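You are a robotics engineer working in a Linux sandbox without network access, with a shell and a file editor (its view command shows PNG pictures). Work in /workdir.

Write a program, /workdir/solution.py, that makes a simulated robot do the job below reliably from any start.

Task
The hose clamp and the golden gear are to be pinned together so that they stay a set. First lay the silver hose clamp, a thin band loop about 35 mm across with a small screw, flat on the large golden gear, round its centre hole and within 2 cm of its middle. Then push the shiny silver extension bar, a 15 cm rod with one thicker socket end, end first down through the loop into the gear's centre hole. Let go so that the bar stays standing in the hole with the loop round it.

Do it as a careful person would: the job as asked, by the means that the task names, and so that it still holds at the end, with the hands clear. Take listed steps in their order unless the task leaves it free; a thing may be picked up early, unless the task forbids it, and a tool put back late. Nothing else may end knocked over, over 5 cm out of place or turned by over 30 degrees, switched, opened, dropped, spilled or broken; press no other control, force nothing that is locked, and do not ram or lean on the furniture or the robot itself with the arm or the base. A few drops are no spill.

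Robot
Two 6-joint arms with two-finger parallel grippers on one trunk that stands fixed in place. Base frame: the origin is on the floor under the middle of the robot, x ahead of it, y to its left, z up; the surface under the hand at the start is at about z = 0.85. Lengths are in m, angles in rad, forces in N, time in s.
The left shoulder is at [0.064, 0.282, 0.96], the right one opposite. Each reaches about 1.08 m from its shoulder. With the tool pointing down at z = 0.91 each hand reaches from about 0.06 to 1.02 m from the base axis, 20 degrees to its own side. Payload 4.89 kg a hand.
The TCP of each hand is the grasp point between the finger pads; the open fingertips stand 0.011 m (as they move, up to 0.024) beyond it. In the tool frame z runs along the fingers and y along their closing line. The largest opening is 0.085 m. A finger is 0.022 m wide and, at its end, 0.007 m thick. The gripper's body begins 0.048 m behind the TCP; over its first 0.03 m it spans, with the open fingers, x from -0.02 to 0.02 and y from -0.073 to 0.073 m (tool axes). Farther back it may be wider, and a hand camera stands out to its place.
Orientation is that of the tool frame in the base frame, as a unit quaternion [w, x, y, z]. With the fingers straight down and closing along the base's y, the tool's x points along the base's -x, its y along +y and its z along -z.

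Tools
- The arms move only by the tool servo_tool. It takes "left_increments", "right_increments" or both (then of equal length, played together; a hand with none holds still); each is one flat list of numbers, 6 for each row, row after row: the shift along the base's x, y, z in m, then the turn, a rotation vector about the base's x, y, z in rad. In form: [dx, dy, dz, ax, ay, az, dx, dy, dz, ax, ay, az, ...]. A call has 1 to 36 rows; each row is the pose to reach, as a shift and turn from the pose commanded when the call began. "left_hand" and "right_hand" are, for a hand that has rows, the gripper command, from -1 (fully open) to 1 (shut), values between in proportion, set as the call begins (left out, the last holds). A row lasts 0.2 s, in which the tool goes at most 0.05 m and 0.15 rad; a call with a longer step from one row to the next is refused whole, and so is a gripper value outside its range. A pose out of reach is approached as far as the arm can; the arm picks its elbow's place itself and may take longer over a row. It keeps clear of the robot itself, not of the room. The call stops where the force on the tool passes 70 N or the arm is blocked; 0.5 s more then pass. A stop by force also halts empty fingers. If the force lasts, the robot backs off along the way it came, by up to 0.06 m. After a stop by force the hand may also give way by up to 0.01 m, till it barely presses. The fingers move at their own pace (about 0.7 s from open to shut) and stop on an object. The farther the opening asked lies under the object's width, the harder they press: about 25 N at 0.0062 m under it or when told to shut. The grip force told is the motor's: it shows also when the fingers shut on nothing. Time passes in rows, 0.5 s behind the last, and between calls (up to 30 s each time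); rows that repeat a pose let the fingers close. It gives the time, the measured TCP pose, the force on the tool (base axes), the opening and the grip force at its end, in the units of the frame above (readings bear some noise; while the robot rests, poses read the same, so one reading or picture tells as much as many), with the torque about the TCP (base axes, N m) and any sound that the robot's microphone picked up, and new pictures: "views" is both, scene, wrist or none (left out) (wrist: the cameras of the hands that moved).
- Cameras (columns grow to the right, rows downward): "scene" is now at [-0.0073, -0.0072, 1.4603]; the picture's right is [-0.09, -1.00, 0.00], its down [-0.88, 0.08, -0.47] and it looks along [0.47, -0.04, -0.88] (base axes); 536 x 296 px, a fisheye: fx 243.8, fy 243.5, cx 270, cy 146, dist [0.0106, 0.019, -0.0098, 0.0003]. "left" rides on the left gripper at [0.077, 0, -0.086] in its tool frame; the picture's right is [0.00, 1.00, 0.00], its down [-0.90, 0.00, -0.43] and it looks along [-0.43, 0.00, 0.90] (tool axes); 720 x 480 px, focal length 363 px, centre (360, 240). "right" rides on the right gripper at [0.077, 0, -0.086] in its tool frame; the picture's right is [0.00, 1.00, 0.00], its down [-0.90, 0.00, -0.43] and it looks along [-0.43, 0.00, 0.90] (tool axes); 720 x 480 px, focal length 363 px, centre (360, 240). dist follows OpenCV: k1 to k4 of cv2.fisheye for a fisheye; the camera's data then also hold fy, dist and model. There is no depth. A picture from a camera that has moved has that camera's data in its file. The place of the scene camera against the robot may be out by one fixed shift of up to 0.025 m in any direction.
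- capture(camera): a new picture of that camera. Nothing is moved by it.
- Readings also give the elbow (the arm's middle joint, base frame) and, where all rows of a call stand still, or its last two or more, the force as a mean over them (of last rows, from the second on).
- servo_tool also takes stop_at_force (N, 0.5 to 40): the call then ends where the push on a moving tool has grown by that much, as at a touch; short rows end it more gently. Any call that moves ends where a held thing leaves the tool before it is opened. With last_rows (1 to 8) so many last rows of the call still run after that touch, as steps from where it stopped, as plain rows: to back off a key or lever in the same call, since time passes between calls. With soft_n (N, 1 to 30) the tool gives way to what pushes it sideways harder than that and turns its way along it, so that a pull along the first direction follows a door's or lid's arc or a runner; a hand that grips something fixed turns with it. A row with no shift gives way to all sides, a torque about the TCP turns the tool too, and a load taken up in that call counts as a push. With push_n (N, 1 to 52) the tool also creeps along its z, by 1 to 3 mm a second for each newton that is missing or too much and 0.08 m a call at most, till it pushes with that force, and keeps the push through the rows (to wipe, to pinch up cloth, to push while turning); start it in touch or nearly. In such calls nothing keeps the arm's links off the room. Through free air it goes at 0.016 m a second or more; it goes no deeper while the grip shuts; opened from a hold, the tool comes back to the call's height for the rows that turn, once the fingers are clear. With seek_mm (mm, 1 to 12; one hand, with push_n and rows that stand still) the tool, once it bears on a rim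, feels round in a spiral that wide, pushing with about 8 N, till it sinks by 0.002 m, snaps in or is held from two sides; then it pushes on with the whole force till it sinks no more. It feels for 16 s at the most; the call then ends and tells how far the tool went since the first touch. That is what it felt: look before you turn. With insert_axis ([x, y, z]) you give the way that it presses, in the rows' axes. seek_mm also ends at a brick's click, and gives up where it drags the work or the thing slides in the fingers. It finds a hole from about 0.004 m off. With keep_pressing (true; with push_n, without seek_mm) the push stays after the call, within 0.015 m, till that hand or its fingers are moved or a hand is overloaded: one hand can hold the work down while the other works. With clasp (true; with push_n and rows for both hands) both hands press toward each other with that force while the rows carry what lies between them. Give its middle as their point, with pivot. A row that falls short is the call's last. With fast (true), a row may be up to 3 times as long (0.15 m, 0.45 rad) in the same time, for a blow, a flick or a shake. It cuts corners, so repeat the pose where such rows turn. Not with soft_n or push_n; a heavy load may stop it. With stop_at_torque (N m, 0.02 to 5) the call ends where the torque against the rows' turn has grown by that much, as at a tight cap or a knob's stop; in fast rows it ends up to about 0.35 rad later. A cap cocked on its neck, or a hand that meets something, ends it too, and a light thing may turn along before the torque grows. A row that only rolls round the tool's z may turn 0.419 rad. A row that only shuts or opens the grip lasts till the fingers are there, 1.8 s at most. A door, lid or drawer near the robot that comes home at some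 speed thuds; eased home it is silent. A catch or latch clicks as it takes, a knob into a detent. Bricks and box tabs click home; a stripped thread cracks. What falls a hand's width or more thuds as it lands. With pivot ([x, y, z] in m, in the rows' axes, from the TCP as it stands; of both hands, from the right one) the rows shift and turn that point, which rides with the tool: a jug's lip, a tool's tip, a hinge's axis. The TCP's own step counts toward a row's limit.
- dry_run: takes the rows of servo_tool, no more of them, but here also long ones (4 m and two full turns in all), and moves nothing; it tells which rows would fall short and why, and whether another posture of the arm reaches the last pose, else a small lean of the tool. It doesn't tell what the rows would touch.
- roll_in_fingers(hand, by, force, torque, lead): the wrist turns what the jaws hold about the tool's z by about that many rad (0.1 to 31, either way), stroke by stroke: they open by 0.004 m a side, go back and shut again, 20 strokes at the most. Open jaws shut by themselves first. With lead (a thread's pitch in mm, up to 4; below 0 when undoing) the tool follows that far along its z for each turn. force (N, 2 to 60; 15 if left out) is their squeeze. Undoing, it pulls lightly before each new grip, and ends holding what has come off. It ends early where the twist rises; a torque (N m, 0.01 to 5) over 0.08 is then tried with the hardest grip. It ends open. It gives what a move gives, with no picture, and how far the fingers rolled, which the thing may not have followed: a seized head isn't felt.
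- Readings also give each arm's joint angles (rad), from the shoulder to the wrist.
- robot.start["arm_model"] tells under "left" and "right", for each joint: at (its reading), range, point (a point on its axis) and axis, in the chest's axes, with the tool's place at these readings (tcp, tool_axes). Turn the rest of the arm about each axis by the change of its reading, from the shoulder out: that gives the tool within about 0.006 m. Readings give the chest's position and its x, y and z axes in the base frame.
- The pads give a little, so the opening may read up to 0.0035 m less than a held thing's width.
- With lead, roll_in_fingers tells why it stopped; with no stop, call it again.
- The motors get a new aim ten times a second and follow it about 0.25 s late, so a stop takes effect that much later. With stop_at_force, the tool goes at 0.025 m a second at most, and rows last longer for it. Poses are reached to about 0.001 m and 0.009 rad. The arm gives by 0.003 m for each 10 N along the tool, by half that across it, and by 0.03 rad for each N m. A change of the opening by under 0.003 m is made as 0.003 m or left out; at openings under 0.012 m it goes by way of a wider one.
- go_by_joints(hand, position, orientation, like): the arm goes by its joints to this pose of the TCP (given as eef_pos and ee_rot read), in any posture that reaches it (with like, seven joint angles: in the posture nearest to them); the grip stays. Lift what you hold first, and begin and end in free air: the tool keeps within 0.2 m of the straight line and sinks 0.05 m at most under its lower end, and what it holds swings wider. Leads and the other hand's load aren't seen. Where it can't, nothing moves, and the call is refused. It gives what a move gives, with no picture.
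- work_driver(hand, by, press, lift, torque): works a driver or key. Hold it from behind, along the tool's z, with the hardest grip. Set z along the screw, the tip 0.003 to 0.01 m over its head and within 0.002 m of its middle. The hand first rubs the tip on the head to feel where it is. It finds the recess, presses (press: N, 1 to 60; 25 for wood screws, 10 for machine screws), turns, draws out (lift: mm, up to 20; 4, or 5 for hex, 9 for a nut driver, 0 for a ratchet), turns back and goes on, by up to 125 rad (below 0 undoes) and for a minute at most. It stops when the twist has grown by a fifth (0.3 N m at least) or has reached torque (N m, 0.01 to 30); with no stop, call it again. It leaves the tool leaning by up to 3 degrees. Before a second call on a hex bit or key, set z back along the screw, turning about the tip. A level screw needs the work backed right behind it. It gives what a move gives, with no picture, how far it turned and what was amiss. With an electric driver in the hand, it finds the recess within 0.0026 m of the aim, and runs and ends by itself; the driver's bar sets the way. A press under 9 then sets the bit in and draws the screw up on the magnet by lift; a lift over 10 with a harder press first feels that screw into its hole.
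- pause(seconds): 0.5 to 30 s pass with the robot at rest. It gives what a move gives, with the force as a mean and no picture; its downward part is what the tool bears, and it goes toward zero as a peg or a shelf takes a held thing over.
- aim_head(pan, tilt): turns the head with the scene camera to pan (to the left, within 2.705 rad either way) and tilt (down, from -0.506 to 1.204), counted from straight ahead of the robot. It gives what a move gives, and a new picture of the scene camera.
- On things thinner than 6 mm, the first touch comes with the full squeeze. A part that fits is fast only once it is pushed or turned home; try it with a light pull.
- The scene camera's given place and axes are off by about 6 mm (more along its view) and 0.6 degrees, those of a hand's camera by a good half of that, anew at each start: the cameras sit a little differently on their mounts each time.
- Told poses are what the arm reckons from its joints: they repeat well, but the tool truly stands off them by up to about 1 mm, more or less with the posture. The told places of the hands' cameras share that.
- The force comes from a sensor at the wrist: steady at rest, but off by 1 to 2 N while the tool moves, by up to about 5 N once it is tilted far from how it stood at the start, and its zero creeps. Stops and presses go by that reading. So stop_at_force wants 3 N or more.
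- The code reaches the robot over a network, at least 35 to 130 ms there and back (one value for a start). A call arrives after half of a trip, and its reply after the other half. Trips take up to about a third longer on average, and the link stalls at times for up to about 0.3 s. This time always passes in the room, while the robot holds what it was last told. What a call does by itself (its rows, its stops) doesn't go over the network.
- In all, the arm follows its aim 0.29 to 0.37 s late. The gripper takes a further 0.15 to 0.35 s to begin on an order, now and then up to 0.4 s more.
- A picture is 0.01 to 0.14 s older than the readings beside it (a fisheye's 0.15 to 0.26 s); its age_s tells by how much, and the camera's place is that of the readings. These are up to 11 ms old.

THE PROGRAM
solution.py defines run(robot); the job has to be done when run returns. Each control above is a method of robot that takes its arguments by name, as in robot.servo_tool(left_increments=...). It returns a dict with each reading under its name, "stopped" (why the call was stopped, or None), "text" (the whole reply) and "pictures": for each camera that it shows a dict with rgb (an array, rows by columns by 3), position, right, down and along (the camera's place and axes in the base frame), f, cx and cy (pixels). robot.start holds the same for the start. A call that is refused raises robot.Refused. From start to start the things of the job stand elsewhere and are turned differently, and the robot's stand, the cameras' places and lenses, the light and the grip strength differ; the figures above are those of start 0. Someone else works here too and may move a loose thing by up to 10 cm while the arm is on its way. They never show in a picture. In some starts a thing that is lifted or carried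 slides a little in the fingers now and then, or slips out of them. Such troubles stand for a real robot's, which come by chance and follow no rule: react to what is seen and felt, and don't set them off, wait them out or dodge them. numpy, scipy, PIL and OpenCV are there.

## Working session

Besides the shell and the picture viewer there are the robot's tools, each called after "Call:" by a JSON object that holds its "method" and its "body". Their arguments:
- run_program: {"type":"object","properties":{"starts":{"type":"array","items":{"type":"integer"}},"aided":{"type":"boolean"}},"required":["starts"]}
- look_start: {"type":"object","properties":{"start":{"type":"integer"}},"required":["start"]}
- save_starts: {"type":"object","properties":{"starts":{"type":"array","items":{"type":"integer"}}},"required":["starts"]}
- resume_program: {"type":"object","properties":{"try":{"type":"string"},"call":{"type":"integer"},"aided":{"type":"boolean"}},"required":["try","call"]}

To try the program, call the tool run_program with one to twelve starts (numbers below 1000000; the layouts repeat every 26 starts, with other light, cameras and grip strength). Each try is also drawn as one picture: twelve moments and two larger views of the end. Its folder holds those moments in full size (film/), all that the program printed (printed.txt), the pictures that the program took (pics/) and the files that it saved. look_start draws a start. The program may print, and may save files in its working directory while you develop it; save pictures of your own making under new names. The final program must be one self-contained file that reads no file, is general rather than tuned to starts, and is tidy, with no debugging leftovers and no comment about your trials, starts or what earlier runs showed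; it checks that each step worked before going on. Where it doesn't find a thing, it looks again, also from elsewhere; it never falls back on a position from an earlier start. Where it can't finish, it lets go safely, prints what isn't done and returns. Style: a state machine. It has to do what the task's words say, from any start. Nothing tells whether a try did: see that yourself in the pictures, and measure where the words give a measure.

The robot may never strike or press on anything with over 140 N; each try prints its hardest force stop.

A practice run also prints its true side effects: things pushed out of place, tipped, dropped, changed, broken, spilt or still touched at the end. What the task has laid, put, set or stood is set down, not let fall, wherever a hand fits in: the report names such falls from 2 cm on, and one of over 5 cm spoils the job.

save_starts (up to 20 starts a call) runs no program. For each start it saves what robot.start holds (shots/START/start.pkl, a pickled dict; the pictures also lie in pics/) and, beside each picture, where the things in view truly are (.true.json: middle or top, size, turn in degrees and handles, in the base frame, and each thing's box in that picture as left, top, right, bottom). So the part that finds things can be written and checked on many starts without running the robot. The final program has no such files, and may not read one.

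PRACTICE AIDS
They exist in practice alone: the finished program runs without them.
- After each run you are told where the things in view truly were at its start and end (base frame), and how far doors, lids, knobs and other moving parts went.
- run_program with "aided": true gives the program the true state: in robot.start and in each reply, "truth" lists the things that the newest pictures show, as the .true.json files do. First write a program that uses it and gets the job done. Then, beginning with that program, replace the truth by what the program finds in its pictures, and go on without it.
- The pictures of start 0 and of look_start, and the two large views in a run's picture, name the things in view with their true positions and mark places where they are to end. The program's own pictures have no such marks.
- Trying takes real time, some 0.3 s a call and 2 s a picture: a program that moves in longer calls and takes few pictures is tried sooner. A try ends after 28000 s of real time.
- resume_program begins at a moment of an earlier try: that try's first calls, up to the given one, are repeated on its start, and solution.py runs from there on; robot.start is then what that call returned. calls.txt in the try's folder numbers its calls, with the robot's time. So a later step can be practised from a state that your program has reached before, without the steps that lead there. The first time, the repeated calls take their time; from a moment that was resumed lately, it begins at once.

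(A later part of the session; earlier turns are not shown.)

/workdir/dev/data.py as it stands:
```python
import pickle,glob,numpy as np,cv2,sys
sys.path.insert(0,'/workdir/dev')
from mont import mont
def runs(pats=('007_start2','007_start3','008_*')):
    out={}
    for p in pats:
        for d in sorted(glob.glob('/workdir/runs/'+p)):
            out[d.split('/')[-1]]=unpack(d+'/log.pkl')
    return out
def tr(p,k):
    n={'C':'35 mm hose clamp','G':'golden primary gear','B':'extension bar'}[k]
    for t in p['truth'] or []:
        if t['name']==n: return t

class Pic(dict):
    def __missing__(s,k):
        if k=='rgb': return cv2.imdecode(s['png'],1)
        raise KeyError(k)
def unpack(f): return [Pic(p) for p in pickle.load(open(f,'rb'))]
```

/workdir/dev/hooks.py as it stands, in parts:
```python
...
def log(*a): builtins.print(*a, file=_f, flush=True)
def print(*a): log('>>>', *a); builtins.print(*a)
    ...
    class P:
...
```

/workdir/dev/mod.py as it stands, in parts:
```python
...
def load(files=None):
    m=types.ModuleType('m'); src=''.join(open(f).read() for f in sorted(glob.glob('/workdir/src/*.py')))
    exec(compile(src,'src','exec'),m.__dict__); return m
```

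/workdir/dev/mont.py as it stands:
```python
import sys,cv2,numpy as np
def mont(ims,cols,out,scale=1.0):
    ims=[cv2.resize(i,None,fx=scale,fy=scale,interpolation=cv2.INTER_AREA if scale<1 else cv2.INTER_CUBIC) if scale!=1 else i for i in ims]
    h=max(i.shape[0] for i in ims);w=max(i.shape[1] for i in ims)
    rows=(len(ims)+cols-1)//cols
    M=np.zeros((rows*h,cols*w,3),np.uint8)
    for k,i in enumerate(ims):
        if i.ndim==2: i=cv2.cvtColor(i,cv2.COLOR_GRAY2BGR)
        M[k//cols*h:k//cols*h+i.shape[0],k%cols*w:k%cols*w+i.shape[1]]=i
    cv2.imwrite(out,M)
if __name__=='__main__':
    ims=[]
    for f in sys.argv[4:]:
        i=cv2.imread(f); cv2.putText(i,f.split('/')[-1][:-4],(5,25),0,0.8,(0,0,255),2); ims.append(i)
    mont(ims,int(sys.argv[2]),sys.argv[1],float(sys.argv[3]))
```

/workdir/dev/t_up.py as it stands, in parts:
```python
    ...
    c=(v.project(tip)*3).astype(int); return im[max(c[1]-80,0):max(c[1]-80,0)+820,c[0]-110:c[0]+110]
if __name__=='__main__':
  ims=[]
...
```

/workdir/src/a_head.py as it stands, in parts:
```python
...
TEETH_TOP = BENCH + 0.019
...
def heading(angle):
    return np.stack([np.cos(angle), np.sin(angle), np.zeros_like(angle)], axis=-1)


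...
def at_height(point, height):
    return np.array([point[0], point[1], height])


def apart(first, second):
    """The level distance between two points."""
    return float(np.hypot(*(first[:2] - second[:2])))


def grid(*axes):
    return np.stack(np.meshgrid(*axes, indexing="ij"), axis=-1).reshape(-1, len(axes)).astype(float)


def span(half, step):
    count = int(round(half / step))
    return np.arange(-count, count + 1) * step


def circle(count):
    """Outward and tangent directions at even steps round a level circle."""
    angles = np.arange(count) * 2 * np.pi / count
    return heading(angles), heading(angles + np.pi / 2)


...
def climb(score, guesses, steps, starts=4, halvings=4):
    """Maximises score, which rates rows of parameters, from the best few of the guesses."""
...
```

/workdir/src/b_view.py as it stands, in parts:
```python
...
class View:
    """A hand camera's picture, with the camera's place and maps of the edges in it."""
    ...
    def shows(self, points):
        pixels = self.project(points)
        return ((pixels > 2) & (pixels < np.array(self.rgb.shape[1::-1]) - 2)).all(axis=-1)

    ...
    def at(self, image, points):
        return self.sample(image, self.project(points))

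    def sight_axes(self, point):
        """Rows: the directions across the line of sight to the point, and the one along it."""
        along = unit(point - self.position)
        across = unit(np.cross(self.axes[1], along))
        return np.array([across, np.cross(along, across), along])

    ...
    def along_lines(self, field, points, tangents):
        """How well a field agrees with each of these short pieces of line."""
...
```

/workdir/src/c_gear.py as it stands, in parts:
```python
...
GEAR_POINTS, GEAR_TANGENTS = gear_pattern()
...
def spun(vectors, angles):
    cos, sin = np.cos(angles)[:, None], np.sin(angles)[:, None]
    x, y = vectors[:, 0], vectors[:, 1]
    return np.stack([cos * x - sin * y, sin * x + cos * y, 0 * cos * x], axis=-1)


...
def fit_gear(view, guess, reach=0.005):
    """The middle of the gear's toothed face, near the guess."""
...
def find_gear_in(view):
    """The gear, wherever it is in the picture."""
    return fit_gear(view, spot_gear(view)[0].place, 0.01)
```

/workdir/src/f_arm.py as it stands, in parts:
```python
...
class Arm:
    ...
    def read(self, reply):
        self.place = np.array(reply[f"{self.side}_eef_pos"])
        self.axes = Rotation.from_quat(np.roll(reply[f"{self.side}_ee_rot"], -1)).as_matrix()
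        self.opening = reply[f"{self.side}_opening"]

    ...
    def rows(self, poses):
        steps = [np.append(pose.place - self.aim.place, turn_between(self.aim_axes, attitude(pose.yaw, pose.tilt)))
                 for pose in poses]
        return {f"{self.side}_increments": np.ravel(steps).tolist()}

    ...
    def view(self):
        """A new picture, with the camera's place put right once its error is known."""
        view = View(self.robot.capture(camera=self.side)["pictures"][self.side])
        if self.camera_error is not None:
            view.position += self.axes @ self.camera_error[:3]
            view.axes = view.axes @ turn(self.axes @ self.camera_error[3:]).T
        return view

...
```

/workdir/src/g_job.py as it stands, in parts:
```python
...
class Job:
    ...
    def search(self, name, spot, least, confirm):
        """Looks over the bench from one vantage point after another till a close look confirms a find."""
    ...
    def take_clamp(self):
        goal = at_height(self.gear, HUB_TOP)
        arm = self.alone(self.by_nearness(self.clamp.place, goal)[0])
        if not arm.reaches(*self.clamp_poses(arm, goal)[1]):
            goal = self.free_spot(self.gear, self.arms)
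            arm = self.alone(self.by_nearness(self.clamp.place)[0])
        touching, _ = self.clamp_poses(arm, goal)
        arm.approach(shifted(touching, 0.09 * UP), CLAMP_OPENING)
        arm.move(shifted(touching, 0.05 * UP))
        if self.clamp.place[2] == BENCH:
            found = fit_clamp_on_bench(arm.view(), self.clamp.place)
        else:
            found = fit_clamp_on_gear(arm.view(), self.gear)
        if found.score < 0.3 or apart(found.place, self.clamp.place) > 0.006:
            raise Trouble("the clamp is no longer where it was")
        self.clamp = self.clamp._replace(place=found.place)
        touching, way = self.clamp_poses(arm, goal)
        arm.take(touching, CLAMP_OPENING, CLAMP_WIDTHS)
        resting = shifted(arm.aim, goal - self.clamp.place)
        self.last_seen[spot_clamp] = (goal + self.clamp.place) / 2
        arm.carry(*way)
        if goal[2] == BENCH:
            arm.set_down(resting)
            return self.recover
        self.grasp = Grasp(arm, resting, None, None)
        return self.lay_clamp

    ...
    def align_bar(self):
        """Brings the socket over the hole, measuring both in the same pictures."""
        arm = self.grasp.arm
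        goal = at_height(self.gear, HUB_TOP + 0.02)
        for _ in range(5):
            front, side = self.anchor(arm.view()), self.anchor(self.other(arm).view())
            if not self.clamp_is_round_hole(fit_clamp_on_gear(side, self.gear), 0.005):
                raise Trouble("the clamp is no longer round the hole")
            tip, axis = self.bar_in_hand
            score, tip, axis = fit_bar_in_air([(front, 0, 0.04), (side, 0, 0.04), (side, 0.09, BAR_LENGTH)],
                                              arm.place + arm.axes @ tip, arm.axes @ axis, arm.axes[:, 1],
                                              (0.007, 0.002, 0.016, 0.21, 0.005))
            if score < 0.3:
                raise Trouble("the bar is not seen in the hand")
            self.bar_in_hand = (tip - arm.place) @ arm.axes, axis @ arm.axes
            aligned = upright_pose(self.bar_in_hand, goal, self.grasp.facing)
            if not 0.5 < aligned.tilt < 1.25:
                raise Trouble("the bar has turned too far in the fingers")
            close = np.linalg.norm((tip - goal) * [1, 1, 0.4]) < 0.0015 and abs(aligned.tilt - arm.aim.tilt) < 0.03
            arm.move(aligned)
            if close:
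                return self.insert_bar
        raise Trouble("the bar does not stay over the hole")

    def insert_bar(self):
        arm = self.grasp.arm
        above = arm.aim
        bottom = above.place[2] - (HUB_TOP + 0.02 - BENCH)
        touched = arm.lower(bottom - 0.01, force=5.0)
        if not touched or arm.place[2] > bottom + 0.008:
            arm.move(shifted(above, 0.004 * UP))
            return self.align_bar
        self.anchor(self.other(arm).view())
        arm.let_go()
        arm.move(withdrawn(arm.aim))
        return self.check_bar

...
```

```bash
cd /workdir && cat > dev/sec.py <<'E'
import sys,re
# sec.py trace pattern [before] [after] [max]
L=open(sys.argv[1]).read().split('\n'); pat=sys.argv[2]; b=int(sys.argv[3]) if len(sys.argv)>3 else 8; a=int(sys.argv[4]) if len(sys.argv)>4 else 3; m=int(sys.argv[5]) if len(sys.argv)>5 else 3
n=0
for i,l in enumerate(L):
    if re.search(pat,l):
        print('\n'.join(x[:210] for x in L[max(0,i-b):i+a+1])); print('--------'); n+=1
        if n>=m: break
E
python dev/sec.py runs/011_start21/trace.txt '>>> align' 16 14 1; python dev/sec.py runs/011_start17/trace.txt '>>> align' 8 0 3; cat dev/logm.py
```

```text
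   r 5 [ 0.6729 -0.1745  0.8773] 2.76 -0.61 err [-0.1  0.4  0.1] open 0.0112 F [-0.2, -0.9, -1.0]   
   r 3 [ 0.6729 -0.1745  0.9173] 2.76 -0.61 err [0.  0.3 0.1] open 0.0112 F [-0.4, -0.8, -1.6]   
   pic 22 right [('clamp', [0.611, -0.273, 0.875], 31.0, 0), ('gear', [0.609, -0.274, 0.86], -177.0, 0), ('bar', [0.669, -0.173, 0.899], 158.0, 2)]
      fit_bar_in_air [0.513 [ 0.7385 -0.201   0.8989] [-0.9286  0.3703 -0.025 ]]
== bring_bar t=121 cpu=12
   r 24 [ 0.6608 -0.1849  0.9567] 0.65 0.86 err [-0.4  0.  -0.5] open 0.0112 F [-2.4, -2.6, 0.1]   
   r 3 [ 0.6598 -0.1858  0.96  ] 0.48 0.99 err [ 0.2  0.2 -0.3] open 0.0112 F [-2.5, -2.4, 0.1]   
   r 6 [ 0.5917 -0.2844  0.9674] 0.48 0.98 err [ 0.1  1.  -0.1] open 0.0112 F [-3.0, -2.1, 0.3]   
   reaches left True [[ 0.5623 -0.1824  0.9986] -1.091 0.900]
   l 19 [ 0.5623 -0.1824  1.0586] -1.09 0.90 err [-0.5  0.4  0. ] open 0.0852 F [-0.9, 0.1, -2.6]   
   l 3 [ 0.5623 -0.1824  0.9986] -1.09 0.90 err [-0.   0.4  0.2] open 0.0852 F [-1.0, -0.7, -2.8]   
== align_bar t=136 cpu=12
   pic 24 right [('clamp', [0.611, -0.273, 0.875], 31.0, 0), ('gear', [0.609, -0.274, 0.86], -177.0, 0), ('bar', [0.608, -0.275, 0.971], -151.0, 91)]
      fit_gear (0.41 [ 0.6085 -0.275   0.8699] 3)
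   pic 25 left [('clamp', [0.611, -0.273, 0.875], 31.0, 0), ('gear', [0.609, -0.274, 0.86], -177.0, 0), ('bar', [0.608, -0.275, 0.971], -151.0, 91)]
      fit_gear (0.08 [ 0.5992 -0.2723  0.8778] 35)
>>> align_bar: the gear is no longer where it was
== recover t=136 cpu=13
   l 19 [0.42 0.5  1.12] 0.00 0.00 err [-0.3 -0.4  0.5] open 0.0852 F [0.2, -0.6, 0.4]   
   r 2 [ 0.5917 -0.2844  0.9675] 0.48 0.98 err [ 0.3  1.1 -0.2] open 0.0112 F [-3.4, -2.6, 0.5]   
   r 2 [ 0.5917 -0.2844  0.9674] 0.48 0.98 err [ 0.1  0.  -0.4] open 0.0112 F [-3.2, -2.1, 0.7]   
   r 6 [ 0.6598 -0.1858  0.96  ] 0.48 0.99 err [-0.3  0.4 -0.1] open 0.0112 F [-3.6, -2.9, 0.1]   
   r 24 [ 0.6719 -0.1753  0.9206] 2.58 -0.49 err [-0.4  0.1 -0.1] open 0.0112 F [0.2, -0.6, -1.0]   
   r 3 [ 0.6729 -0.1745  0.9173] 2.76 -0.61 err [-0.3 -0.2  0.5] open 0.0112 F [0.0, -1.2, -1.0]   
   r 2 [ 0.6729 -0.1745  0.9073] 2.76 -0.61 err [-0.1  0.3  0. ] open 0.0112 F [-0.2, -0.8, -0.6]   
   r 18 [ 0.6729 -0.1745  0.8733] 2.76 -0.61 err [0.3 0.4 4.4] open 0.0112 F [-0.3, -0.5, 0.1] 3.0 NOT stopped in row 18 (right hand): the force on the tool changed by as mu 
   r 5 [ 0.6729 -0.1745  0.8777] 2.76 -0.61 err [0.3 0.4 0. ] open 0.04 F [-0.1, -0.7, -0.4]   
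   r 4 [ 0.6729 -0.1745  0.96  ] 2.76 -0.61 err [-0.2  0.3 -0.1] open 0.04 F [-0.1, -0.9, -1.0]   
   r 24 [ 0.4395 -0.475   1.1077] 0.21 -0.05 err [-0.3  1.  -0.3] open 0.0852 F [0.4, 0.8, -0.3]   
   r 3 [ 0.42 -0.5   1.12] 0.00 0.00 err [-0.2  0.4 -0.2] open 0.0852 F [-0.2, -0.1, -0.1]   
== inspect_gear t=168 cpu=13
--------
      fit_gear (0.30 [0.6979 0.0186 0.8693] 1)
   pic 25 left [('clamp', [0.696, 0.02, 0.875], 126.0, 0), ('gear', [0.698, 0.018, 0.86], -134.0, 0), ('bar', [0.696, 0.015, 0.972], -118.0, 92)]
      fit_gear (0.23 [0.697  0.017  0.8681] 1)
      fit_clamp_on_gear (0.62 [0.6957 0.0188 0.871 ] 125)
      fit_bar_in_air [0.523 [0.6952 0.0169 0.8968] [ 0.0141 -0.0062  0.9999]]
   r 2 [0.6846 0.0034 0.9618] 0.82 0.99 err [-0.1  0.   0. ] open 0.0106 F [-5.4, 0.5, 0.0]   
   pic 27 right [('clamp', [0.696, 0.02, 0.875], 126.0, 0), ('gear', [0.698, 0.018, 0.86], -134.0, 0), ('bar', [0.697, 0.016, 0.966], -119.0, 92)]
      fit_gear (0.13 [0.6879 0.0131 0.8751] 5)
>>> align_bar: the gear is no longer where it was
--------
   r 9 [ 0.5773 -0.1636  0.96  ] 0.82 0.99 err [-0.2 -0.6  0.3] open 0.011 F [-4.8, 0.8, 0.0]   
   r 9 [0.683  0.0025 0.9682] 0.82 0.98 err [ 0.4 -0.1 -0.6] open 0.011 F [-5.7, 1.2, 0.0]   
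   reaches left True [[0.6224 0.0873 1.0005] -0.751 0.900]
   l 13 [0.6224 0.0873 1.0605] -0.75 0.90 err [-1.   0.5 -0.3] open 0.0851 F [0.4, 1.3, -1.1]   
   l 3 [0.6224 0.0873 1.0005] -0.75 0.90 err [-1.   1.1 -0.1] open 0.0851 F [0.2, 1.9, -0.6]   
== align_bar t=216 cpu=16
   pic 34 right [('clamp', [0.696, 0.02, 0.875], 126.0, 0), ('gear', [0.698, 0.018, 0.86], -134.0, 0), ('bar', [0.696, 0.015, 0.972], -108.0, 92)]
      fit_gear (0.15 [0.6967 0.0142 0.8714] 40)
>>> align_bar: the gear is no longer where it was
--------
   r 9 [ 0.5769 -0.1637  0.96  ] 0.82 0.99 err [-0.2 -0.7  0.5] open 0.011 F [-5.7, 0.3, -0.4]   
   r 9 [0.6829 0.0024 0.9684] 0.82 0.98 err [-0.1 -0.3 -0.1] open 0.011 F [-5.0, 0.4, 0.0]   
   reaches left True [[0.6223 0.087  1.0005] -0.751 0.900]
   l 13 [0.6223 0.087  1.0605] -0.75 0.90 err [-1.1  0.6 -0.4] open 0.0851 F [1.0, 2.0, -1.1]   
   l 3 [0.6223 0.087  1.0005] -0.75 0.90 err [-0.9  0.4 -0.2] open 0.0851 F [0.5, 2.7, -0.9]   
== align_bar t=294 cpu=19
   pic 41 right [('clamp', [0.696, 0.02, 0.875], 126.0, 0), ('gear', [0.698, 0.018, 0.86], -134.0, 0), ('bar', [0.695, 0.015, 0.972], -116.0, 92)]
      fit_gear (0.15 [0.6967 0.0141 0.8714] 40)
>>> align_bar: the gear is no longer where it was
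--------
import sys,pickle,cv2; sys.path.insert(0,'/workdir/dev')
from data import *
L=unpack(sys.argv[1])
idx=eval(sys.argv[4]) if len(sys.argv)>4 else range(len(L))
ims=[]
for k in idx:
    if k>=len(L) or 'side' not in L[k]: continue
    i=L[k]['rgb'][:,:,::-1].copy(); cv2.putText(i,f"{k} {L[k].get('tag','')} {L[k]['side']}",(5,25),0,0.8,(0,0,255),2); ims.append(i)
mont(ims,int(sys.argv[2]),'/tmp/a.png',float(sys.argv[3]))
```

```bash
cd /workdir && python dev/logm.py runs/011_start21/log.pkl 2 1 "[24,25]" && cp /tmp/a.png /tmp/b.png && python dev/logm.py runs/011_start17/log.pkl 2 1 "[24,25,27,34]" && python - <<'E'
import cv2,numpy as np
a=cv2.imread('/tmp/a.png');b=cv2.imread('/tmp/b.png');cv2.imwrite('/tmp/a.png',np.vstack([b,a]))
E
```

```text
(no output)
```

View /tmp/a.png

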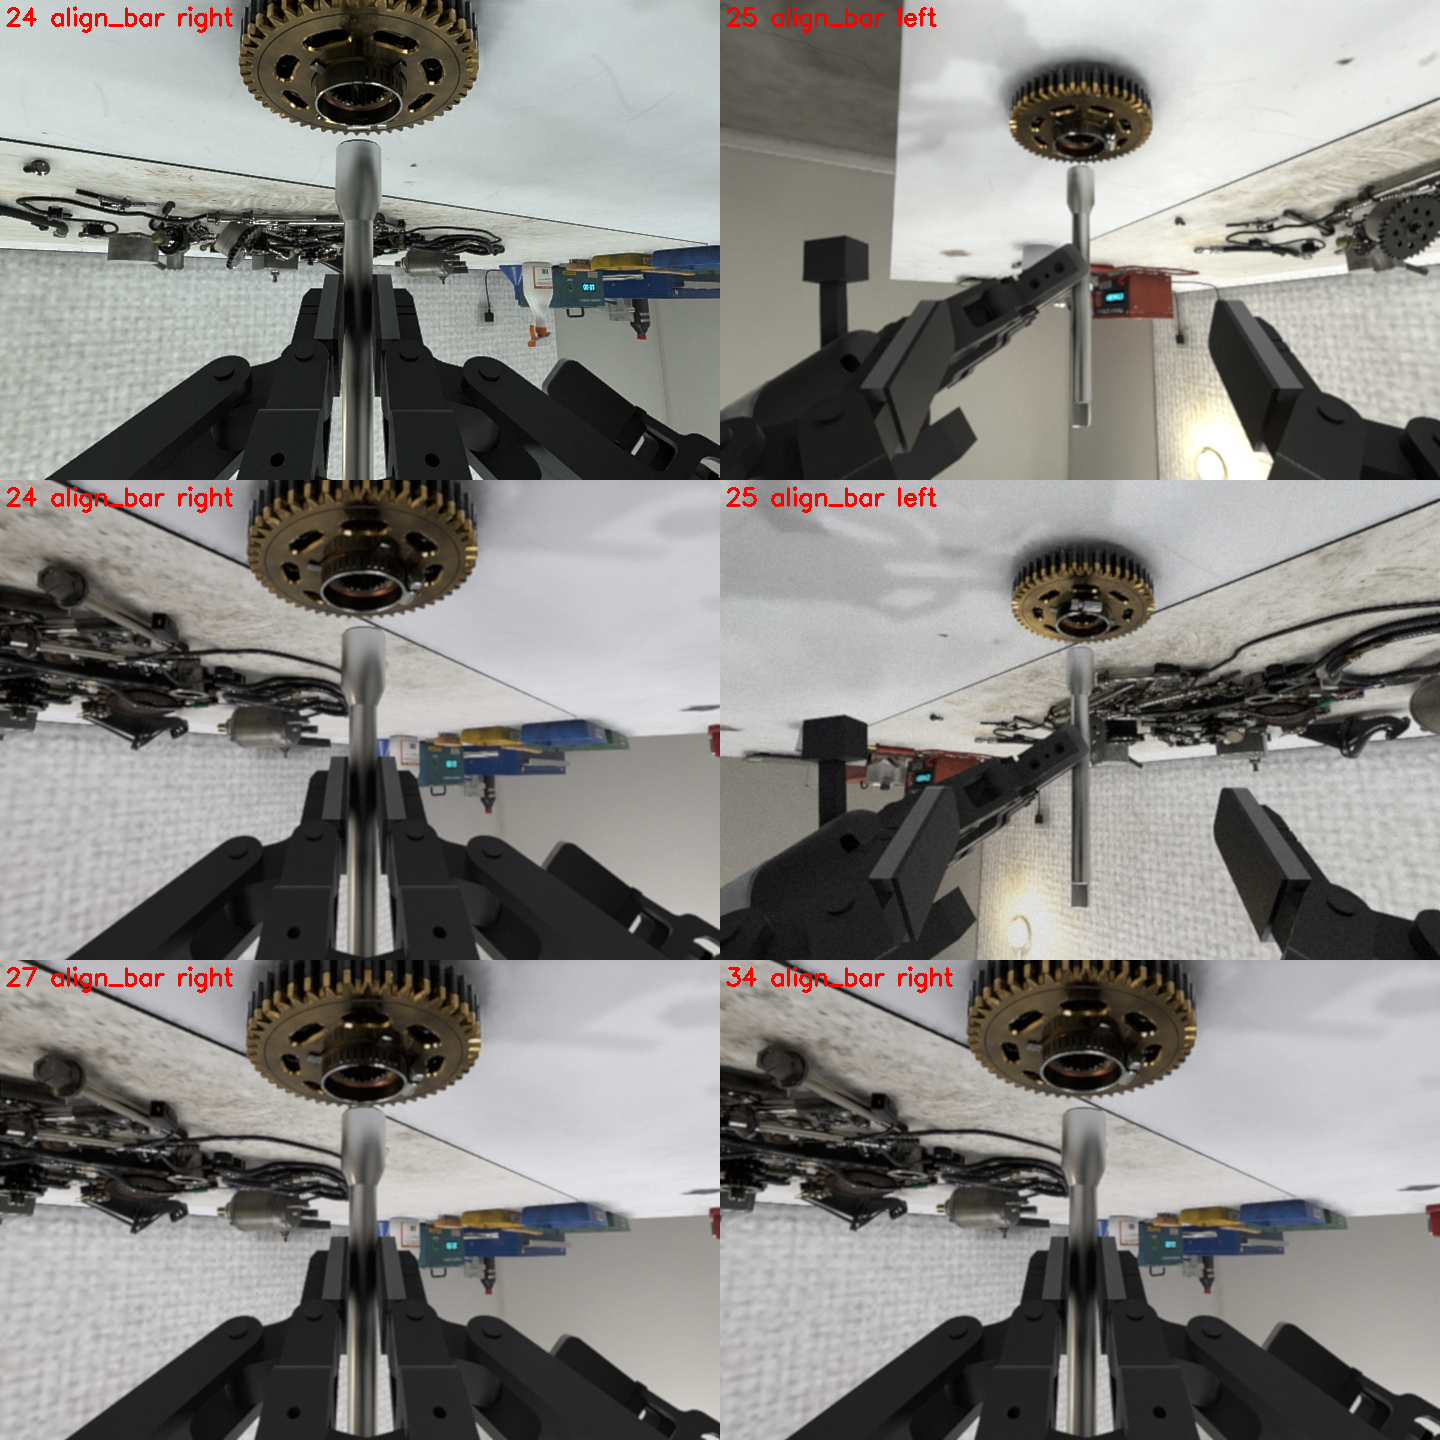

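```bash
cd /workdir && cat dev/data.py dev/mod.py; nproc; cat > dev/t_anchor.py <<'E'
import sys,re,glob; sys.path.insert(0,'/workdir/dev')
from data import *
from mod import load
from multiprocessing import Pool
M=load(); globals().update(M if isinstance(M,dict) else vars(M))
def rate_fn(view,guess):
    axes=view.sight_axes(guess)
    def rate(rows):
        points = (guess + rows[:, :3] @ axes)[:, None] + spun(GEAR_POINTS, rows[:, 3])
        return view.along_lines(view.edges, points, spun(GEAR_TANGENTS, rows[:, 3])).mean(axis=1)
    return axes,rate
def refit(view,gear,angle):
    axes,rate=rate_fn(view,gear)
    s=span(0.005,0.0005)
    value,best=climb(rate,grid(s,s,span(0.003,0.003),angle+span(0.015,0.015)),(0.0003,0.0003,0.001,0.006),4,2)
    return value/max(view.shows(gear+GEAR_POINTS).mean(),0.5),gear+best[:3]@axes,best[3],best
def job(d):
    L=unpack(d+'/log.pkl'); out=[]; g=None
    for k,p in enumerate(L):
        if 'side' not in p: continue
        v=View(p)
        if p['tag']=='inspect_gear':
            f=find_gear_in(v); g=at_height(f.place,TEETH_TOP); a=f.angle
        elif p['tag'] in('lay_clamp','align_bar','insert_bar','check_bar'):
            o=fit_gear(v,g); s,pl,an,b=refit(v,g,a)
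            neg=max(refit(v,g+dd,a)[0] for dd in (np.array([0.012,0,0]),np.array([0,-0.012,0])))
            out.append((d[-7:],k,p['tag'],p['side'],round(o.score,2),round(s,2),(b[:3]*1000).round(1),round(np.degrees(an-a),1),'neg',round(neg,2)))
    return out
if __name__=='__main__':
    with Pool(4) as P:
        R=[r for o in P.map(job,sorted(glob.glob(sys.argv[1]))) for r in o]
    for r in R:
        if r[5]<0.24 or r[9]>0.18 or abs(r[4]-r[5])>0.03: print(*r)
    print(len(R),'min',min(r[5] for r in R),'negmax',max(r[9] for r in R))
    print(np.abs(np.array([r[6] for r in R])).max(0),np.abs([r[7] for r in R]).max())
E
time python dev/t_anchor.py 'runs/011_*'
```

```text
import pickle,glob,numpy as np,cv2,sys
sys.path.insert(0,'/workdir/dev')
from mont import mont
def runs(pats=('007_start2','007_start3','008_*')):
    out={}
    for p in pats:
        for d in sorted(glob.glob('/workdir/runs/'+p)):
            out[d.split('/')[-1]]=unpack(d+'/log.pkl')
    return out
def tr(p,k):
    n={'C':'35 mm hose clamp','G':'golden primary gear','B':'extension bar'}[k]
    for t in p['truth'] or []:
        if t['name']==n: return t

class Pic(dict):
    def __missing__(s,k):
        if k=='rgb': return cv2.imdecode(s['png'],1)
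        raise KeyError(k)
def unpack(f): return [Pic(p) for p in pickle.load(open(f,'rb'))]
import glob,types
def load(files=None):
    m=types.ModuleType('m'); src=''.join(open(f).read() for f in sorted(glob.glob('/workdir/src/*.py')))
    exec(compile(src,'src','exec'),m.__dict__); return m
2
real	0m0.443s
user	0m0.471s
sys	0m0.056s
```

```bash
cd /workdir && sed -i 's/globals().update(M if isinstance(M,dict) else vars(M))/globals().update({k:v for k,v in vars(M).items() if not k.startswith("__")})/; s/Pool(4)/Pool(2)/' dev/t_anchor.py && time python dev/t_anchor.py 'runs/011_*'
```

```text
_start1 39 align_bar left 0.35 0.35 [ 2.3 -0.7 -1.5] 0.3 neg 0.35
_start1 42 align_bar left 0.33 0.34 [ 2.3 -0.8 -1.5] 0.3 neg 0.33
_start1 44 insert_bar left 0.35 0.35 [ 2.3 -0.8 -2. ] 0.3 neg 0.35
_start1 45 check_bar left 0.35 0.35 [ 2.3 -0.8 -1.8] 0.3 neg 0.35
_start1 46 check_bar right 0.2 0.2 [-0.2  0.1 -0.2] 0.0 neg 0.1
start11 25 align_bar left 0.25 0.25 [ 0.3 -0.9  0.5] -0.3 neg 0.25
start11 27 align_bar right 0.34 0.34 [-1.2  0.4 -0.2] 0.3 neg 0.38
start11 28 align_bar left 0.23 0.23 [ 0.2 -0.8  0.8] -0.3 neg 0.23
start11 30 insert_bar left 0.22 0.22 [ 0.2 -0.9  0.2] -0.3 neg 0.22
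start11 31 check_bar left 0.22 0.22 [ 0.3 -0.8  0.8] -0.4 neg 0.22
start11 32 check_bar right 0.2 0.2 [-1.2  0.3  0.5] 0.2 neg 0.2
start13 27 align_bar right 0.32 0.32 [-0.   0.3 -1.8] 0.1 neg 0.32
start13 32 check_bar right 0.21 0.21 [-0.  -0.1 -0.2] 0.2 neg 0.21
start14 25 align_bar left 0.29 0.29 [ 2.   0.1 -1.8] 0.3 neg 0.29
start14 28 align_bar left 0.27 0.27 [ 1.9  0.  -1.8] 0.4 neg 0.27
start14 30 insert_bar left 0.27 0.27 [ 1.8  0.  -2. ] 0.4 neg 0.27
start14 31 check_bar left 0.28 0.28 [ 1.9  0.  -1.5] 0.4 neg 0.28
start15 30 insert_bar left 0.23 0.23 [-1.2  0.4  1.5] -0.3 neg 0.08
start15 32 check_bar right 0.2 0.2 [-0.2  0.3  0.2] 0.2 neg 0.09
start16 28 align_bar right 0.41 0.41 [-0.2  0.5 -1. ] 0.0 neg 0.37
start16 29 align_bar left 0.3 0.3 [-1.4 -0.2 -3. ] 0.1 neg 0.3
start16 32 align_bar left 0.3 0.3 [-1.4 -0.4 -3.3] 0.3 neg 0.3
start16 34 insert_bar left 0.31 0.31 [-1.4 -0.3 -3.3] 0.2 neg 0.31
start16 35 check_bar left 0.31 0.31 [-1.5 -0.3 -3.5] 0.2 neg 0.31
start16 36 check_bar right 0.32 0.32 [ 0.   0.4 -1.8] 0.1 neg 0.32
start17 25 align_bar left 0.23 0.23 [-0.5 -0.5  1. ] 0.3 neg 0.1
start17 27 align_bar right 0.13 0.29 [-0.4  1.1  1.2] 0.4 neg 0.14
start17 34 align_bar right 0.15 0.31 [-0.4  0.8  1.5] 0.3 neg 0.14
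start17 41 align_bar right 0.15 0.3 [-0.5  1.1  1.8] 0.4 neg 0.14
start17 52 align_bar left 0.23 0.23 [-0.3 -0.4  1.2] 0.2 neg 0.09
start17 54 insert_bar left 0.23 0.23 [-0.2 -0.4  0.5] 0.2 neg 0.09
start17 55 check_bar left 0.23 0.23 [-0.2 -0.5  1.5] 0.3 neg 0.08
start17 56 check_bar right 0.17 0.17 [-0.5  0.8  2.5] 0.3 neg 0.11
start19 24 align_bar right 0.38 0.38 [ 0.4 -1.2 -3.8] 0.1 neg 0.43
start19 32 check_bar right 0.26 0.26 [ 0.4 -0.8 -4.8] 0.2 neg 0.26
start20 44 check_bar right 0.23 0.23 [-0.1  0.2 -1.2] -0.1 neg 0.11
start21 24 align_bar right 0.41 0.41 [-0.1  0.2 -1.2] 0.2 neg 0.38
start21 25 align_bar left 0.08 0.2 [0.8 0.  2.5] 0.3 neg 0.2
start21 32 align_bar right 0.41 0.41 [-0.7  0.2 -1.5] 0.1 neg 0.3
start21 33 align_bar left 0.07 0.2 [1.  0.2 2.3] 0.2 neg 0.2
start21 40 align_bar right 0.41 0.4 [-0.1  0.4 -1.8] 0.1 neg 0.29
start21 41 align_bar left 0.07 0.2 [ 0.8 -0.1  1.8] 0.3 neg 0.2
start21 48 align_bar right 0.4 0.4 [-0.2  0.4 -1.5] 0.2 neg 0.3
start21 49 align_bar left 0.06 0.21 [1.1 0.1 0.5] 0.3 neg 0.21
start21 56 align_bar right 0.4 0.4 [-0.1  0.4 -1.8] 0.1 neg 0.38
start21 57 align_bar left 0.07 0.21 [1.2 0.1 1.8] 0.3 neg 0.21
start21 64 align_bar right 0.4 0.4 [-0.2  0.4 -1.2] 0.2 neg 0.29
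start21 65 align_bar left 0.06 0.2 [1.2 0.3 1.8] 0.3 neg 0.1
start21 72 align_bar right 0.4 0.4 [-0.2  0.1 -2. ] 0.2 neg 0.3
start21 73 align_bar left 0.09 0.2 [0.9 0.2 1.8] 0.3 neg 0.2
start21 80 align_bar right 0.4 0.4 [-0.3  0.4 -1.5] 0.1 neg 0.3
start21 81 align_bar left 0.07 0.2 [1.2 0.4 1.5] 0.2 neg 0.2
start21 88 align_bar right 0.39 0.39 [-0.3  0.3 -1.8] 0.1 neg 0.38
start21 89 align_bar left 0.06 0.2 [0.7 0.4 2. ] 0.3 neg 0.2
start21 96 align_bar right 0.41 0.41 [-0.   0.4 -1.5] 0.2 neg 0.3
start21 97 align_bar left 0.07 0.21 [1.1 0.1 1.2] 0.3 neg 0.21
start25 24 align_bar right 0.37 0.37 [-0.2  0.6 -1. ] 0.2 neg 0.37
start25 25 align_bar left 0.34 0.34 [-1.8 -0.9 -1.8] -0.3 neg 0.34
start25 27 align_bar right 0.34 0.34 [-0.3  0.6 -1.2] 0.3 neg 0.25
start25 28 align_bar left 0.31 0.31 [-1.8 -0.8 -2. ] -0.3 neg 0.31
start25 30 insert_bar left 0.33 0.33 [-1.8 -0.8 -1.8] -0.3 neg 0.33
start25 31 check_bar left 0.33 0.33 [-1.8 -0.8 -2. ] -0.3 neg 0.33
start25 32 check_bar right 0.24 0.24 [ 0.   0.4 -1.8] 0.2 neg 0.24
_start9 28 align_bar right 0.37 0.37 [-0.1  0.  -1.2] 0.2 neg 0.32
_start9 29 align_bar left 0.34 0.34 [-0.8 -1.1 -2.8] 0.2 neg 0.34
_start9 31 align_bar right 0.35 0.35 [ 0.2  0.1 -1.2] 0.3 neg 0.35
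_start9 32 align_bar left 0.3 0.3 [-0.8 -0.9 -3. ] 0.2 neg 0.3
_start9 34 insert_bar left 0.31 0.31 [-0.8 -0.9 -2.8] 0.2 neg 0.31
_start9 35 check_bar left 0.32 0.32 [-0.8 -1.1 -2.5] 0.1 neg 0.32
_start9 36 check_bar right 0.22 0.22 [ 0.4 -0.1 -1.2] 0.3 neg 0.22
114 min 0.17 negmax 0.43
[2.3 1.6 4.8] 0.4
real	1m1.620s
user	1m51.005s
sys	0m5.251s
```

```bash
cd /workdir && cat > dev/t_anchor2.py <<'E'
from t_anchor import *
def job(d):
    L=unpack(d+'/log.pkl'); out=[]; g=None; rng=np.random.default_rng(0); n=0
    for k,p in enumerate(L):
        if 'side' not in p: continue
        v=View(p)
        if p['tag']=='inspect_gear':
            f=find_gear_in(v); g=at_height(f.place,TEETH_TOP); a=f.angle
        elif p['tag'] in('lay_clamp','align_bar','check_bar') and n<8:
            n+=1
            out_,_=circle(24); face=np.concatenate([0.022*out_,0.037*out_]); gold=np.clip(v.gold/0.4,0,1)
            def disc(c):
                pts=(c+np.concatenate([0.037*out_,0.040*out_,0.024*out_]))[None]; m=v.shows(pts)
                return float((v.at(gold,pts)*m).sum()/max(m.sum(),1))
            for dist in (0,0.015,0.03,0.06):
                gg=g+dist*heading(np.array(rng.uniform(0,6.28))); s,pl,an,b=refit(v,gg,a+(rng.uniform(0,1) if dist else 0))
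                out.append((dist,s,apart(pl,gg),disc(pl)))
    return out
if __name__=='__main__':
    with Pool(2) as P:
        R=np.array([r for o in P.map(job,sorted(glob.glob(sys.argv[1]))) for r in o])
    for d in (0,0.015,0.03,0.06):
        r=R[(R[:,0]==d)&(R[:,2]<0.008)]; print(d,len(r),np.percentile(r[:,1],[0,5,50,95,100]).round(2),np.percentile(r[:,3],[0,5,50,95,100]).round(2))
E
cd dev && time python t_anchor2.py '../runs/011_*'
```

```text
0 86 [0.2  0.2  0.3  0.41 0.42] [0.45 0.52 0.79 0.92 0.94]
0.015 81 [0.03 0.05 0.08 0.12 0.12] [0.31 0.42 0.66 0.8  0.82]
0.03 78 [0.03 0.03 0.05 0.08 0.09] [0.18 0.22 0.43 0.64 0.77]
0.06 77 [0.03 0.04 0.05 0.08 0.09] [0.13 0.16 0.27 0.42 0.76]
real	0m46.008s
user	1m26.952s
sys	0m2.769s
```

```bash
cd /workdir && for s in 9 16; do python dev/sec.py runs/011_start$s/trace.txt '>>> take' 8 8 1 | cut -c1-170; done; python dev/sec.py runs/011_start1/trace.txt '>>> (take|bring)' 7 0 3 | cut -c1-170; grep '^==' runs/011_start20/trace.txt | tr '\n' ' '
```

```text
   r 17 [ 0.7737 -0.1463  0.9456] 2.06 -0.61 err [-0.3 -0.1  0.4] open 0.0328 F [-0.3, -0.5, -2.1]   
   pic 21 right [('clamp', [0.634, -0.177, 0.875], -96.0, 0), ('gear', [0.633, -0.174, 0.86], 163.0, 0), ('bar', [0.769, -0.139, 0.859], 118.0, 0)]
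      fit_lying_bar (0.55 [ 0.7704 -0.1403  0.8556] 117)
   r 3 [ 0.7737 -0.1463  0.8916] 2.06 -0.61 err [-0.1 -0.  -0.2] open 0.0328 F [-0.3, -1.2, -1.8]   
   r 13 [ 0.7737 -0.1463  0.8676] 2.06 -0.61 err [ 0.2 -0.2 10.8] open 0.0328 F [-0.4, -1.1, -1.9] 3.0 NOT stopped in row 10 (right hand): the force on the tool changed b
   r 2 [ 0.7737 -0.1463  0.8804] 2.06 -0.61 err [ 0.2 -0.5  0.1] open 0.0328 F [-0.5, -1.4, -1.8]   
   r 5 [ 0.7737 -0.1463  0.8804] 2.06 -0.61 err [ 0.2 -0.5  0.1] open 0.0 F [-0.7, -1.4, -2.1]   
   r 5 [ 0.7737 -0.1463  0.8804] 2.06 -0.61 err [ 0.2 -0.5  0.1] open 0.0328 F [-0.6, -1.4, -1.9]   
>>> take_bar: the fingers did not shut on the right width
== recover t=117 cpu=12
   r 3 [ 0.7737 -0.1463  0.96  ] 2.06 -0.61 err [-0.1 -0.3  0.6] open 0.0328 F [-0.3, -0.8, -2.3]   
   r 21 [ 0.42 -0.5   1.12] 0.00 0.00 err [0.  0.3 0.1] open 0.0851 F [0.5, -0.1, -0.2]   
== inspect_gear t=124 cpu=12
   r 12 [ 0.6713 -0.158   1.0141] 0.40 -0.10 err [-0.2 -0.1 -0.2] open 0.0851 F [0.3, -0.8, -0.7]   
   r 3 [ 0.6713 -0.158   0.9541] 0.40 -0.10 err [-0.2  0.   0.1] open 0.0851 F [0.3, -0.4, -0.5]   
   pic 22 right [('clamp', [0.634, -0.177, 0.875], -96.0, 0), ('gear', [0.633, -0.174, 0.86], 163.0, 0), ('bar', [0.758, -0.068, 0.859], 125.0, 0)]
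      spot_gear [(0.91 [ 0.636 -0.172  0.869] 0) (0.37 [ 0.63  -0.151  0.869] 0) (0.37 [ 0.657 -0.169  0.869] 0)]
--------
   r 16 [ 0.5645 -0.1867  0.9456] 2.28 -0.61 err [-0.2  0.1 -0.1] open 0.0335 F [-0.5, -0.1, -1.9]   
   pic 21 right [('clamp', [0.683, -0.136, 0.875], 67.0, 0), ('gear', [0.682, -0.137, 0.86], 97.0, 0), ('bar', [0.562, -0.185, 0.859], 131.0, 0)]
      fit_lying_bar (0.68 [ 0.5631 -0.1862  0.8556] 130)
   r 3 [ 0.5645 -0.1867  0.8916] 2.28 -0.61 err [0.2 0.2 0.1] open 0.0335 F [-0.9, -1.2, -1.7]   
   r 13 [ 0.5645 -0.1867  0.8676] 2.28 -0.61 err [0.1 0.2 8.2] open 0.0335 F [-1.4, -0.6, -0.7] 3.0 NOT stopped in row 11 (right hand): the force on the tool changed by a
   r 2 [ 0.5645 -0.1867  0.8778] 2.28 -0.61 err [-0.1  0.2  0.1] open 0.0335 F [-1.0, -0.4, -2.0]   
   r 5 [ 0.5645 -0.1867  0.8778] 2.28 -0.61 err [-0.1  0.2  0.2] open 0.0 F [-1.2, -0.3, -2.2]   
   r 5 [ 0.5645 -0.1867  0.8778] 2.28 -0.61 err [-0.1  0.2  0.2] open 0.0328 F [-1.3, -0.6, -2.4]   
>>> take_bar: the fingers did not shut on the right width
== recover t=130 cpu=13
   r 4 [ 0.5645 -0.1867  0.96  ] 2.28 -0.61 err [-0.  -0.   0.2] open 0.0328 F [-1.1, -0.3, -2.1]   
   r 23 [ 0.42 -0.5   1.12] 0.00 0.00 err [-0.3 -0.1  0.1] open 0.0852 F [0.1, -0.5, -1.2]   
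== inspect_gear t=137 cpu=13
   r 14 [ 0.721  -0.1195  1.0138] 0.43 -0.10 err [-0.4  0.5 -0.2] open 0.0852 F [-0.4, -1.1, 0.1]   
   r 3 [ 0.721  -0.1195  0.9538] 0.43 -0.10 err [ 0.1  0.2 -0.1] open 0.0852 F [-0.1, -0.7, -0.2]   
   pic 22 right [('clamp', [0.683, -0.136, 0.875], 67.0, 0), ('gear', [0.682, -0.137, 0.86], 97.0, 0), ('bar', [0.535, -0.267, 0.856], 119.0, 177)]
      spot_gear [(0.92 [ 0.681 -0.139  0.869] 0) (0.39 [ 0.66  -0.13   0.869] 0) (0.39 [ 0.705 -0.142  0.869] 0)]
--------
   pic 21 right [('clamp', [0.609, -0.08, 0.875], 170.0, 0), ('gear', [0.614, -0.081, 0.86], 15.0, 0), ('bar', [0.595, -0.43, 0.859], 119.0, 0)]
      fit_lying_bar (0.55 [ 0.5913 -0.4331  0.8556] 117)
   r 3 [ 0.5955 -0.4385  0.8916] 2.11 -0.61 err [ 0.  -0.2  0.2] open 0.0333 F [-5.4, -0.7, 0.1]   
   r 13 [ 0.5955 -0.4385  0.8676] 2.11 -0.61 err [-0.2  0.   7.8] open 0.0333 F [-5.4, -0.7, 1.6] 3.0 NOT stopped in row 11 (right hand): the force on the tool changed by
   r 2 [ 0.5955 -0.4385  0.8774] 2.11 -0.61 err [-0.4  0.1  0.2] open 0.0337 F [-5.6, -0.7, -0.1]   
   r 5 [ 0.5955 -0.4385  0.8774] 2.11 -0.61 err [-0.4  0.   0.2] open 0.0112 F [-5.9, -0.5, -0.4]   
   r 3 [ 0.5955 -0.4385  0.9174] 2.11 -0.61 err [-0.4  0.   0.1] open 0.0 F [-5.4, -0.1, -0.8]  NOT stopped in row 3 (right hand): the held thing left the tool; the comma
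>>> take_bar: the load slipped out of the fingers
--------
   reaches right True [[ 0.5543 -0.1326  0.959 ] 0.706 0.986]
== take_bar t=148 cpu=15
   r 16 [ 0.5891 -0.4406  0.9456] 2.03 -0.61 err [-0.3 -0.1  0.5] open 0.0333 F [-5.4, -0.2, -0.3]   
   pic 25 right [('clamp', [0.609, -0.08, 0.875], 170.0, 0), ('gear', [0.614, -0.081, 0.86], 15.0, 0), ('bar', [0.586, -0.434, 0.859], 118.0, 11)]
      fit_lying_bar (0.60 [ 0.5828 -0.4369  0.8556] 115)
   r 3 [ 0.5891 -0.4406  0.8916] 2.03 -0.61 err [-1.1  0.3 -0.7] open 0.0333 F [-5.5, -0.6, 0.3]   
   r 13 [ 0.5891 -0.4406  0.8676] 2.03 -0.61 err [ 0.1  0.3 18.1] open 0.0333 F [-5.6, -0.2, 0.9] 3.0 NOT stopped in row 6 (right hand): the force on the tool changed by 
>>> take_bar: the fingertips did not meet the surface where it should be
--------
   r 2 [ 0.6323 -0.4938  0.8775] 2.05 -0.61 err [-0.6 -0.3  0.3] open 0.0327 F [-5.5, -1.3, -0.5]   
   r 5 [ 0.6323 -0.4938  0.8775] 2.05 -0.61 err [-0.7 -0.3  0.4] open 0.0112 F [-5.7, -1.4, 0.0]   
   r 3 [ 0.6323 -0.4938  0.9175] 2.05 -0.61 err [-0.7 -0.2 -0.4] open 0.0112 F [-4.5, -0.6, -2.1]   
   pic 30 right [('clamp', [0.609, -0.08, 0.875], 170.0, 0), ('gear', [0.614, -0.081, 0.86], 15.0, 0), ('bar', [0.628, -0.488, 0.899], 118.0, 19)]
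      fit_bar_in_air [0.555 [ 0.6627 -0.5547  0.8982] [-0.4625  0.8862 -0.0266]]
== bring_bar t=187 cpu=17
   r 20 [ 0.6097 -0.2931  0.96  ] 0.71 0.99 err [  3.4 -36.5  -7.7] open 0.0 F [0.4, 0.1, 0.2]  NOT stopped in row 16 (right hand): the held thing left the tool; the comm
>>> bring_bar: the load slipped out of the fingers
--------
== find_gear t=0 cpu=5 == inspect_gear t=11 cpu=5 == calibrate t=13 cpu=6 == inspect_gear t=56 cpu=9 == find_clamp t=67 cpu=10 == take_clamp t=77 cpu=10 == lay_clamp t=94 cpu=10 == inspect_gear t=101 cpu=11 == find_bar t=111 cpu=11 == take_bar t=208 cpu=21 == bring_bar t=222 cpu=22 == align_bar t=234 cpu=22 == insert_bar t=239 cpu=24 == check_bar t=248 cpu=24 == finish t=248 cpu=25 
```

```bash
cd /workdir && python dev/sec.py runs/011_start20/trace.txt '== find_bar' 0 110 1 | grep -v '^   [lr] ' | sed 's/\[(.clamp.*(.bar./ bar/' | cut -c1-150; head -6 runs/011_start20/trace.txt
```

```text
== find_bar t=111 cpu=11
   pic 19 right  bar, [0.722, -0.171, 0.859], 14.0, 0)]
      spot_bar [(0.40 [ 0.7206 -0.1668  0.8556] 12) (0.06 [ 0.665  -0.178   0.8556] 0) (0.02 [ 0.7975 -0.47    0.8556] 90)]
   pic 20 right  bar, [0.722, -0.171, 0.859], 14.0, 0)]
      fit_lying_bar (0.59 [ 0.7314 -0.1688  0.8556] 13)
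      fit_lying_bar (0.50 [ 0.7298 -0.1692  0.8556] 192)
      socket_evidence -2.660
      socket_evidence -1.422
      socket_evidence -1.422
chest position: [0.0003, 0.0002, 0.9602]
chest axes: [[1.0, 0.0, 0.0], [0.0, 1.0, 0.0], [0.0, 0.0, 1.0]]
head pan, tilt: [-0.202, 1.035] 
   pic 21 left  bar, [0.722, -0.171, 0.859], 14.0, 0)]
      spot_bar [(0.50 [ 0.7186 -0.1692  0.8556] 12) (0.03 [ 0.6807 -0.1854  0.8556] 27) (0.00 [0.6219 0.2809 0.8556] 120)]
   pic 22 right  bar, [0.722, -0.171, 0.859], 14.0, 0)]
      fit_lying_bar (0.59 [ 0.7306 -0.169   0.8556] 13)
      fit_lying_bar (0.45 [ 0.7302 -0.1695  0.8556] 193)
      socket_evidence -0.299
      socket_evidence -0.876
      socket_evidence -0.299
   pic 23 right  bar, [0.722, -0.171, 0.859], 14.0, 0)]
      spot_bar [(0.45 [ 0.7255 -0.1717  0.8556] 12) (0.02 [ 0.66   -0.1825  0.8556] 0) (0.01 [ 0.79   -0.6239  0.8556] 93)]
   pic 24 right  bar, [0.722, -0.171, 0.859], 14.0, 0)]
      fit_lying_bar (0.61 [ 0.7319 -0.1681  0.8556] 14)
      fit_lying_bar (0.47 [ 0.7301 -0.1693  0.8556] 192)
      socket_evidence -3.200
      socket_evidence -0.827
      socket_evidence -0.827
   pic 25 left  bar, [0.722, -0.171, 0.859], 14.0, 0)]
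      spot_bar [(0.04 [ 0.6356 -0.1902  0.8556] 15) (0.00 [ 0.5287 -0.3603  0.8556] 120) (0.00 [0.3847 0.3399 0.8556] 135)]
   pic 26 right  bar, [0.722, -0.171, 0.859], 14.0, 0)]
      spot_bar [(0.02 [ 0.6746 -0.5951  0.8556] 21) (0.01 [ 0.796  -0.405   0.8556] 90) (0.00 [0.5092 0.0356 0.8556] 78)]
   pic 27 left  bar, [0.722, -0.171, 0.859], 14.0, 0)]
      spot_bar [(0.01 [0.5657 0.2823 0.8556] 3) (0.00 [0.5576 0.1358 0.8556] 51) (0.00 [0.5658 0.3965 0.8556] 168)]
   pic 28 left  bar, [0.722, -0.171, 0.859], 14.0, 0)]
      spot_bar [(0.02 [ 0.578  -0.0019  0.8556] 9) (0.01 [ 0.5661 -0.0403  0.8556] 45) (0.01 [0.6175 0.0044 0.8556] 9)]
   pic 29 right  bar, [0.722, -0.171, 0.859], 14.0, 0)]
      spot_bar [(0.46 [ 0.7182 -0.1678  0.8556] 12) (0.05 [ 0.6643 -0.1909  0.8556] 27) (0.02 [ 0.6093 -0.1854  0.8556] 177)]
   pic 30 right  bar, [0.722, -0.171, 0.859], 14.0, 0)]
      fit_lying_bar (0.59 [ 0.7308 -0.1691  0.8556] 13)
      fit_lying_bar (0.49 [ 0.7296 -0.1695  0.8556] 192)
      socket_evidence -0.207
      socket_evidence -2.258
      socket_evidence -0.207
   pic 31 left  bar, [0.722, -0.171, 0.859], 14.0, 0)]
      spot_bar [(0.32 [ 0.7307 -0.1632  0.8556] 15) (0.07 [ 0.69   -0.1715  0.8556] 0) (0.02 [ 0.6681 -0.2075  0.8556] 39)]
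   pic 32 right  bar, [0.722, -0.171, 0.859], 14.0, 0)]
      fit_lying_bar (0.60 [ 0.7233 -0.1711  0.8556] 14)
      fit_lying_bar (0.46 [ 0.7307 -0.168   0.8556] 194)
      socket_evidence 5.738
      socket_evidence 2.561
      socket_evidence 5.738
   reaches right True [[ 0.7179 -0.1724  0.9256] 0.239 -0.610]
   reaches right True [[ 0.5657 -0.1012  0.959 ] 0.745 0.986]
== take_bar t=208 cpu=21
   pic 33 right  bar, [0.722, -0.171, 0.859], 14.0, 0)]
      fit_lying_bar (0.64 [ 0.7201 -0.171   0.8556] 14)
   pic 34 right  bar, [0.722, -0.171, 0.899], 14.0, 1)]
      fit_bar_in_air [0.440 [ 0.6489 -0.1887  0.8986] [ 0.9712  0.2368 -0.025 ]]
== bring_bar t=222 cpu=22
   reaches left True [[0.5537 0.0281 0.9993] -0.825 0.900]
== align_bar t=234 cpu=22
   pic 36 right  bar, [0.622, -0.049, 0.972], -131.0, 91)]
      fit_gear (0.40 [ 0.6217 -0.0492  0.8699] 39)
   pic 37 left  bar, [0.622, -0.049, 0.972], -131.0, 91)]
      fit_gear (0.30 [ 0.6256 -0.0489  0.8691] 39)
      fit_clamp_on_gear (0.79 [ 0.6203 -0.046   0.871 ] -55)
      fit_bar_in_air [0.755 [ 0.6221 -0.0478  0.8976] [ 0.0131 -0.0069  0.9999]]
   pic 39 right  bar, [0.623, -0.049, 0.965], -134.0, 92)]
      fit_gear (0.36 [ 0.6221 -0.049   0.87  ] 39)
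   pic 40 left  bar, [0.623, -0.049, 0.965], -134.0, 92)]
      fit_gear (0.29 [ 0.6256 -0.0489  0.8692] 39)
      fit_clamp_on_gear (0.77 [ 0.6202 -0.0462  0.871 ] -50)
      fit_bar_in_air [0.766 [ 0.6233 -0.0476  0.8907] [ 0.0082 -0.0093  0.9999]]
--------
      spot_gear [(0.98 [ 0.627 -0.043  0.869] 0) (0.42 [ 0.609 -0.034  0.869] 0) (0.42 [ 0.636 -0.061  0.869] 0)]
      spot_gear [(0.98 [ 0.621 -0.058  0.869] 0) (0.42 [ 0.612 -0.04   0.869] 0) (0.41 [ 0.633 -0.04   0.869] 0)]
      spot_clamp [(0.31 [0.618  0.376  0.8541] 0) (0.01 [0.594  0.198  0.8541] 0) (0.01 [ 0.662  -0.184   0.8541] 0)]
      spot_clamp [(0.09 [ 0.75   -0.594   0.8541] 0) (0.05 [ 0.73   -0.59    0.8541] 0) (0.04 [ 0.654  -0.188   0.8541] 0)]
      spot_bar [(0.39 [ 0.7267 -0.1667  0.8556] 15) (0.13 [0.8306 0.5252 0.8556] 39) (0.06 [0.8145 0.62   0.8556] 90)]
      spot_bar [(0.40 [ 0.7158 -0.1682  0.8556] 12) (0.06 [ 0.8007 -0.5608  0.8556] 87) (0.04 [ 0.6726 -0.6025  0.8556] 30)]
```

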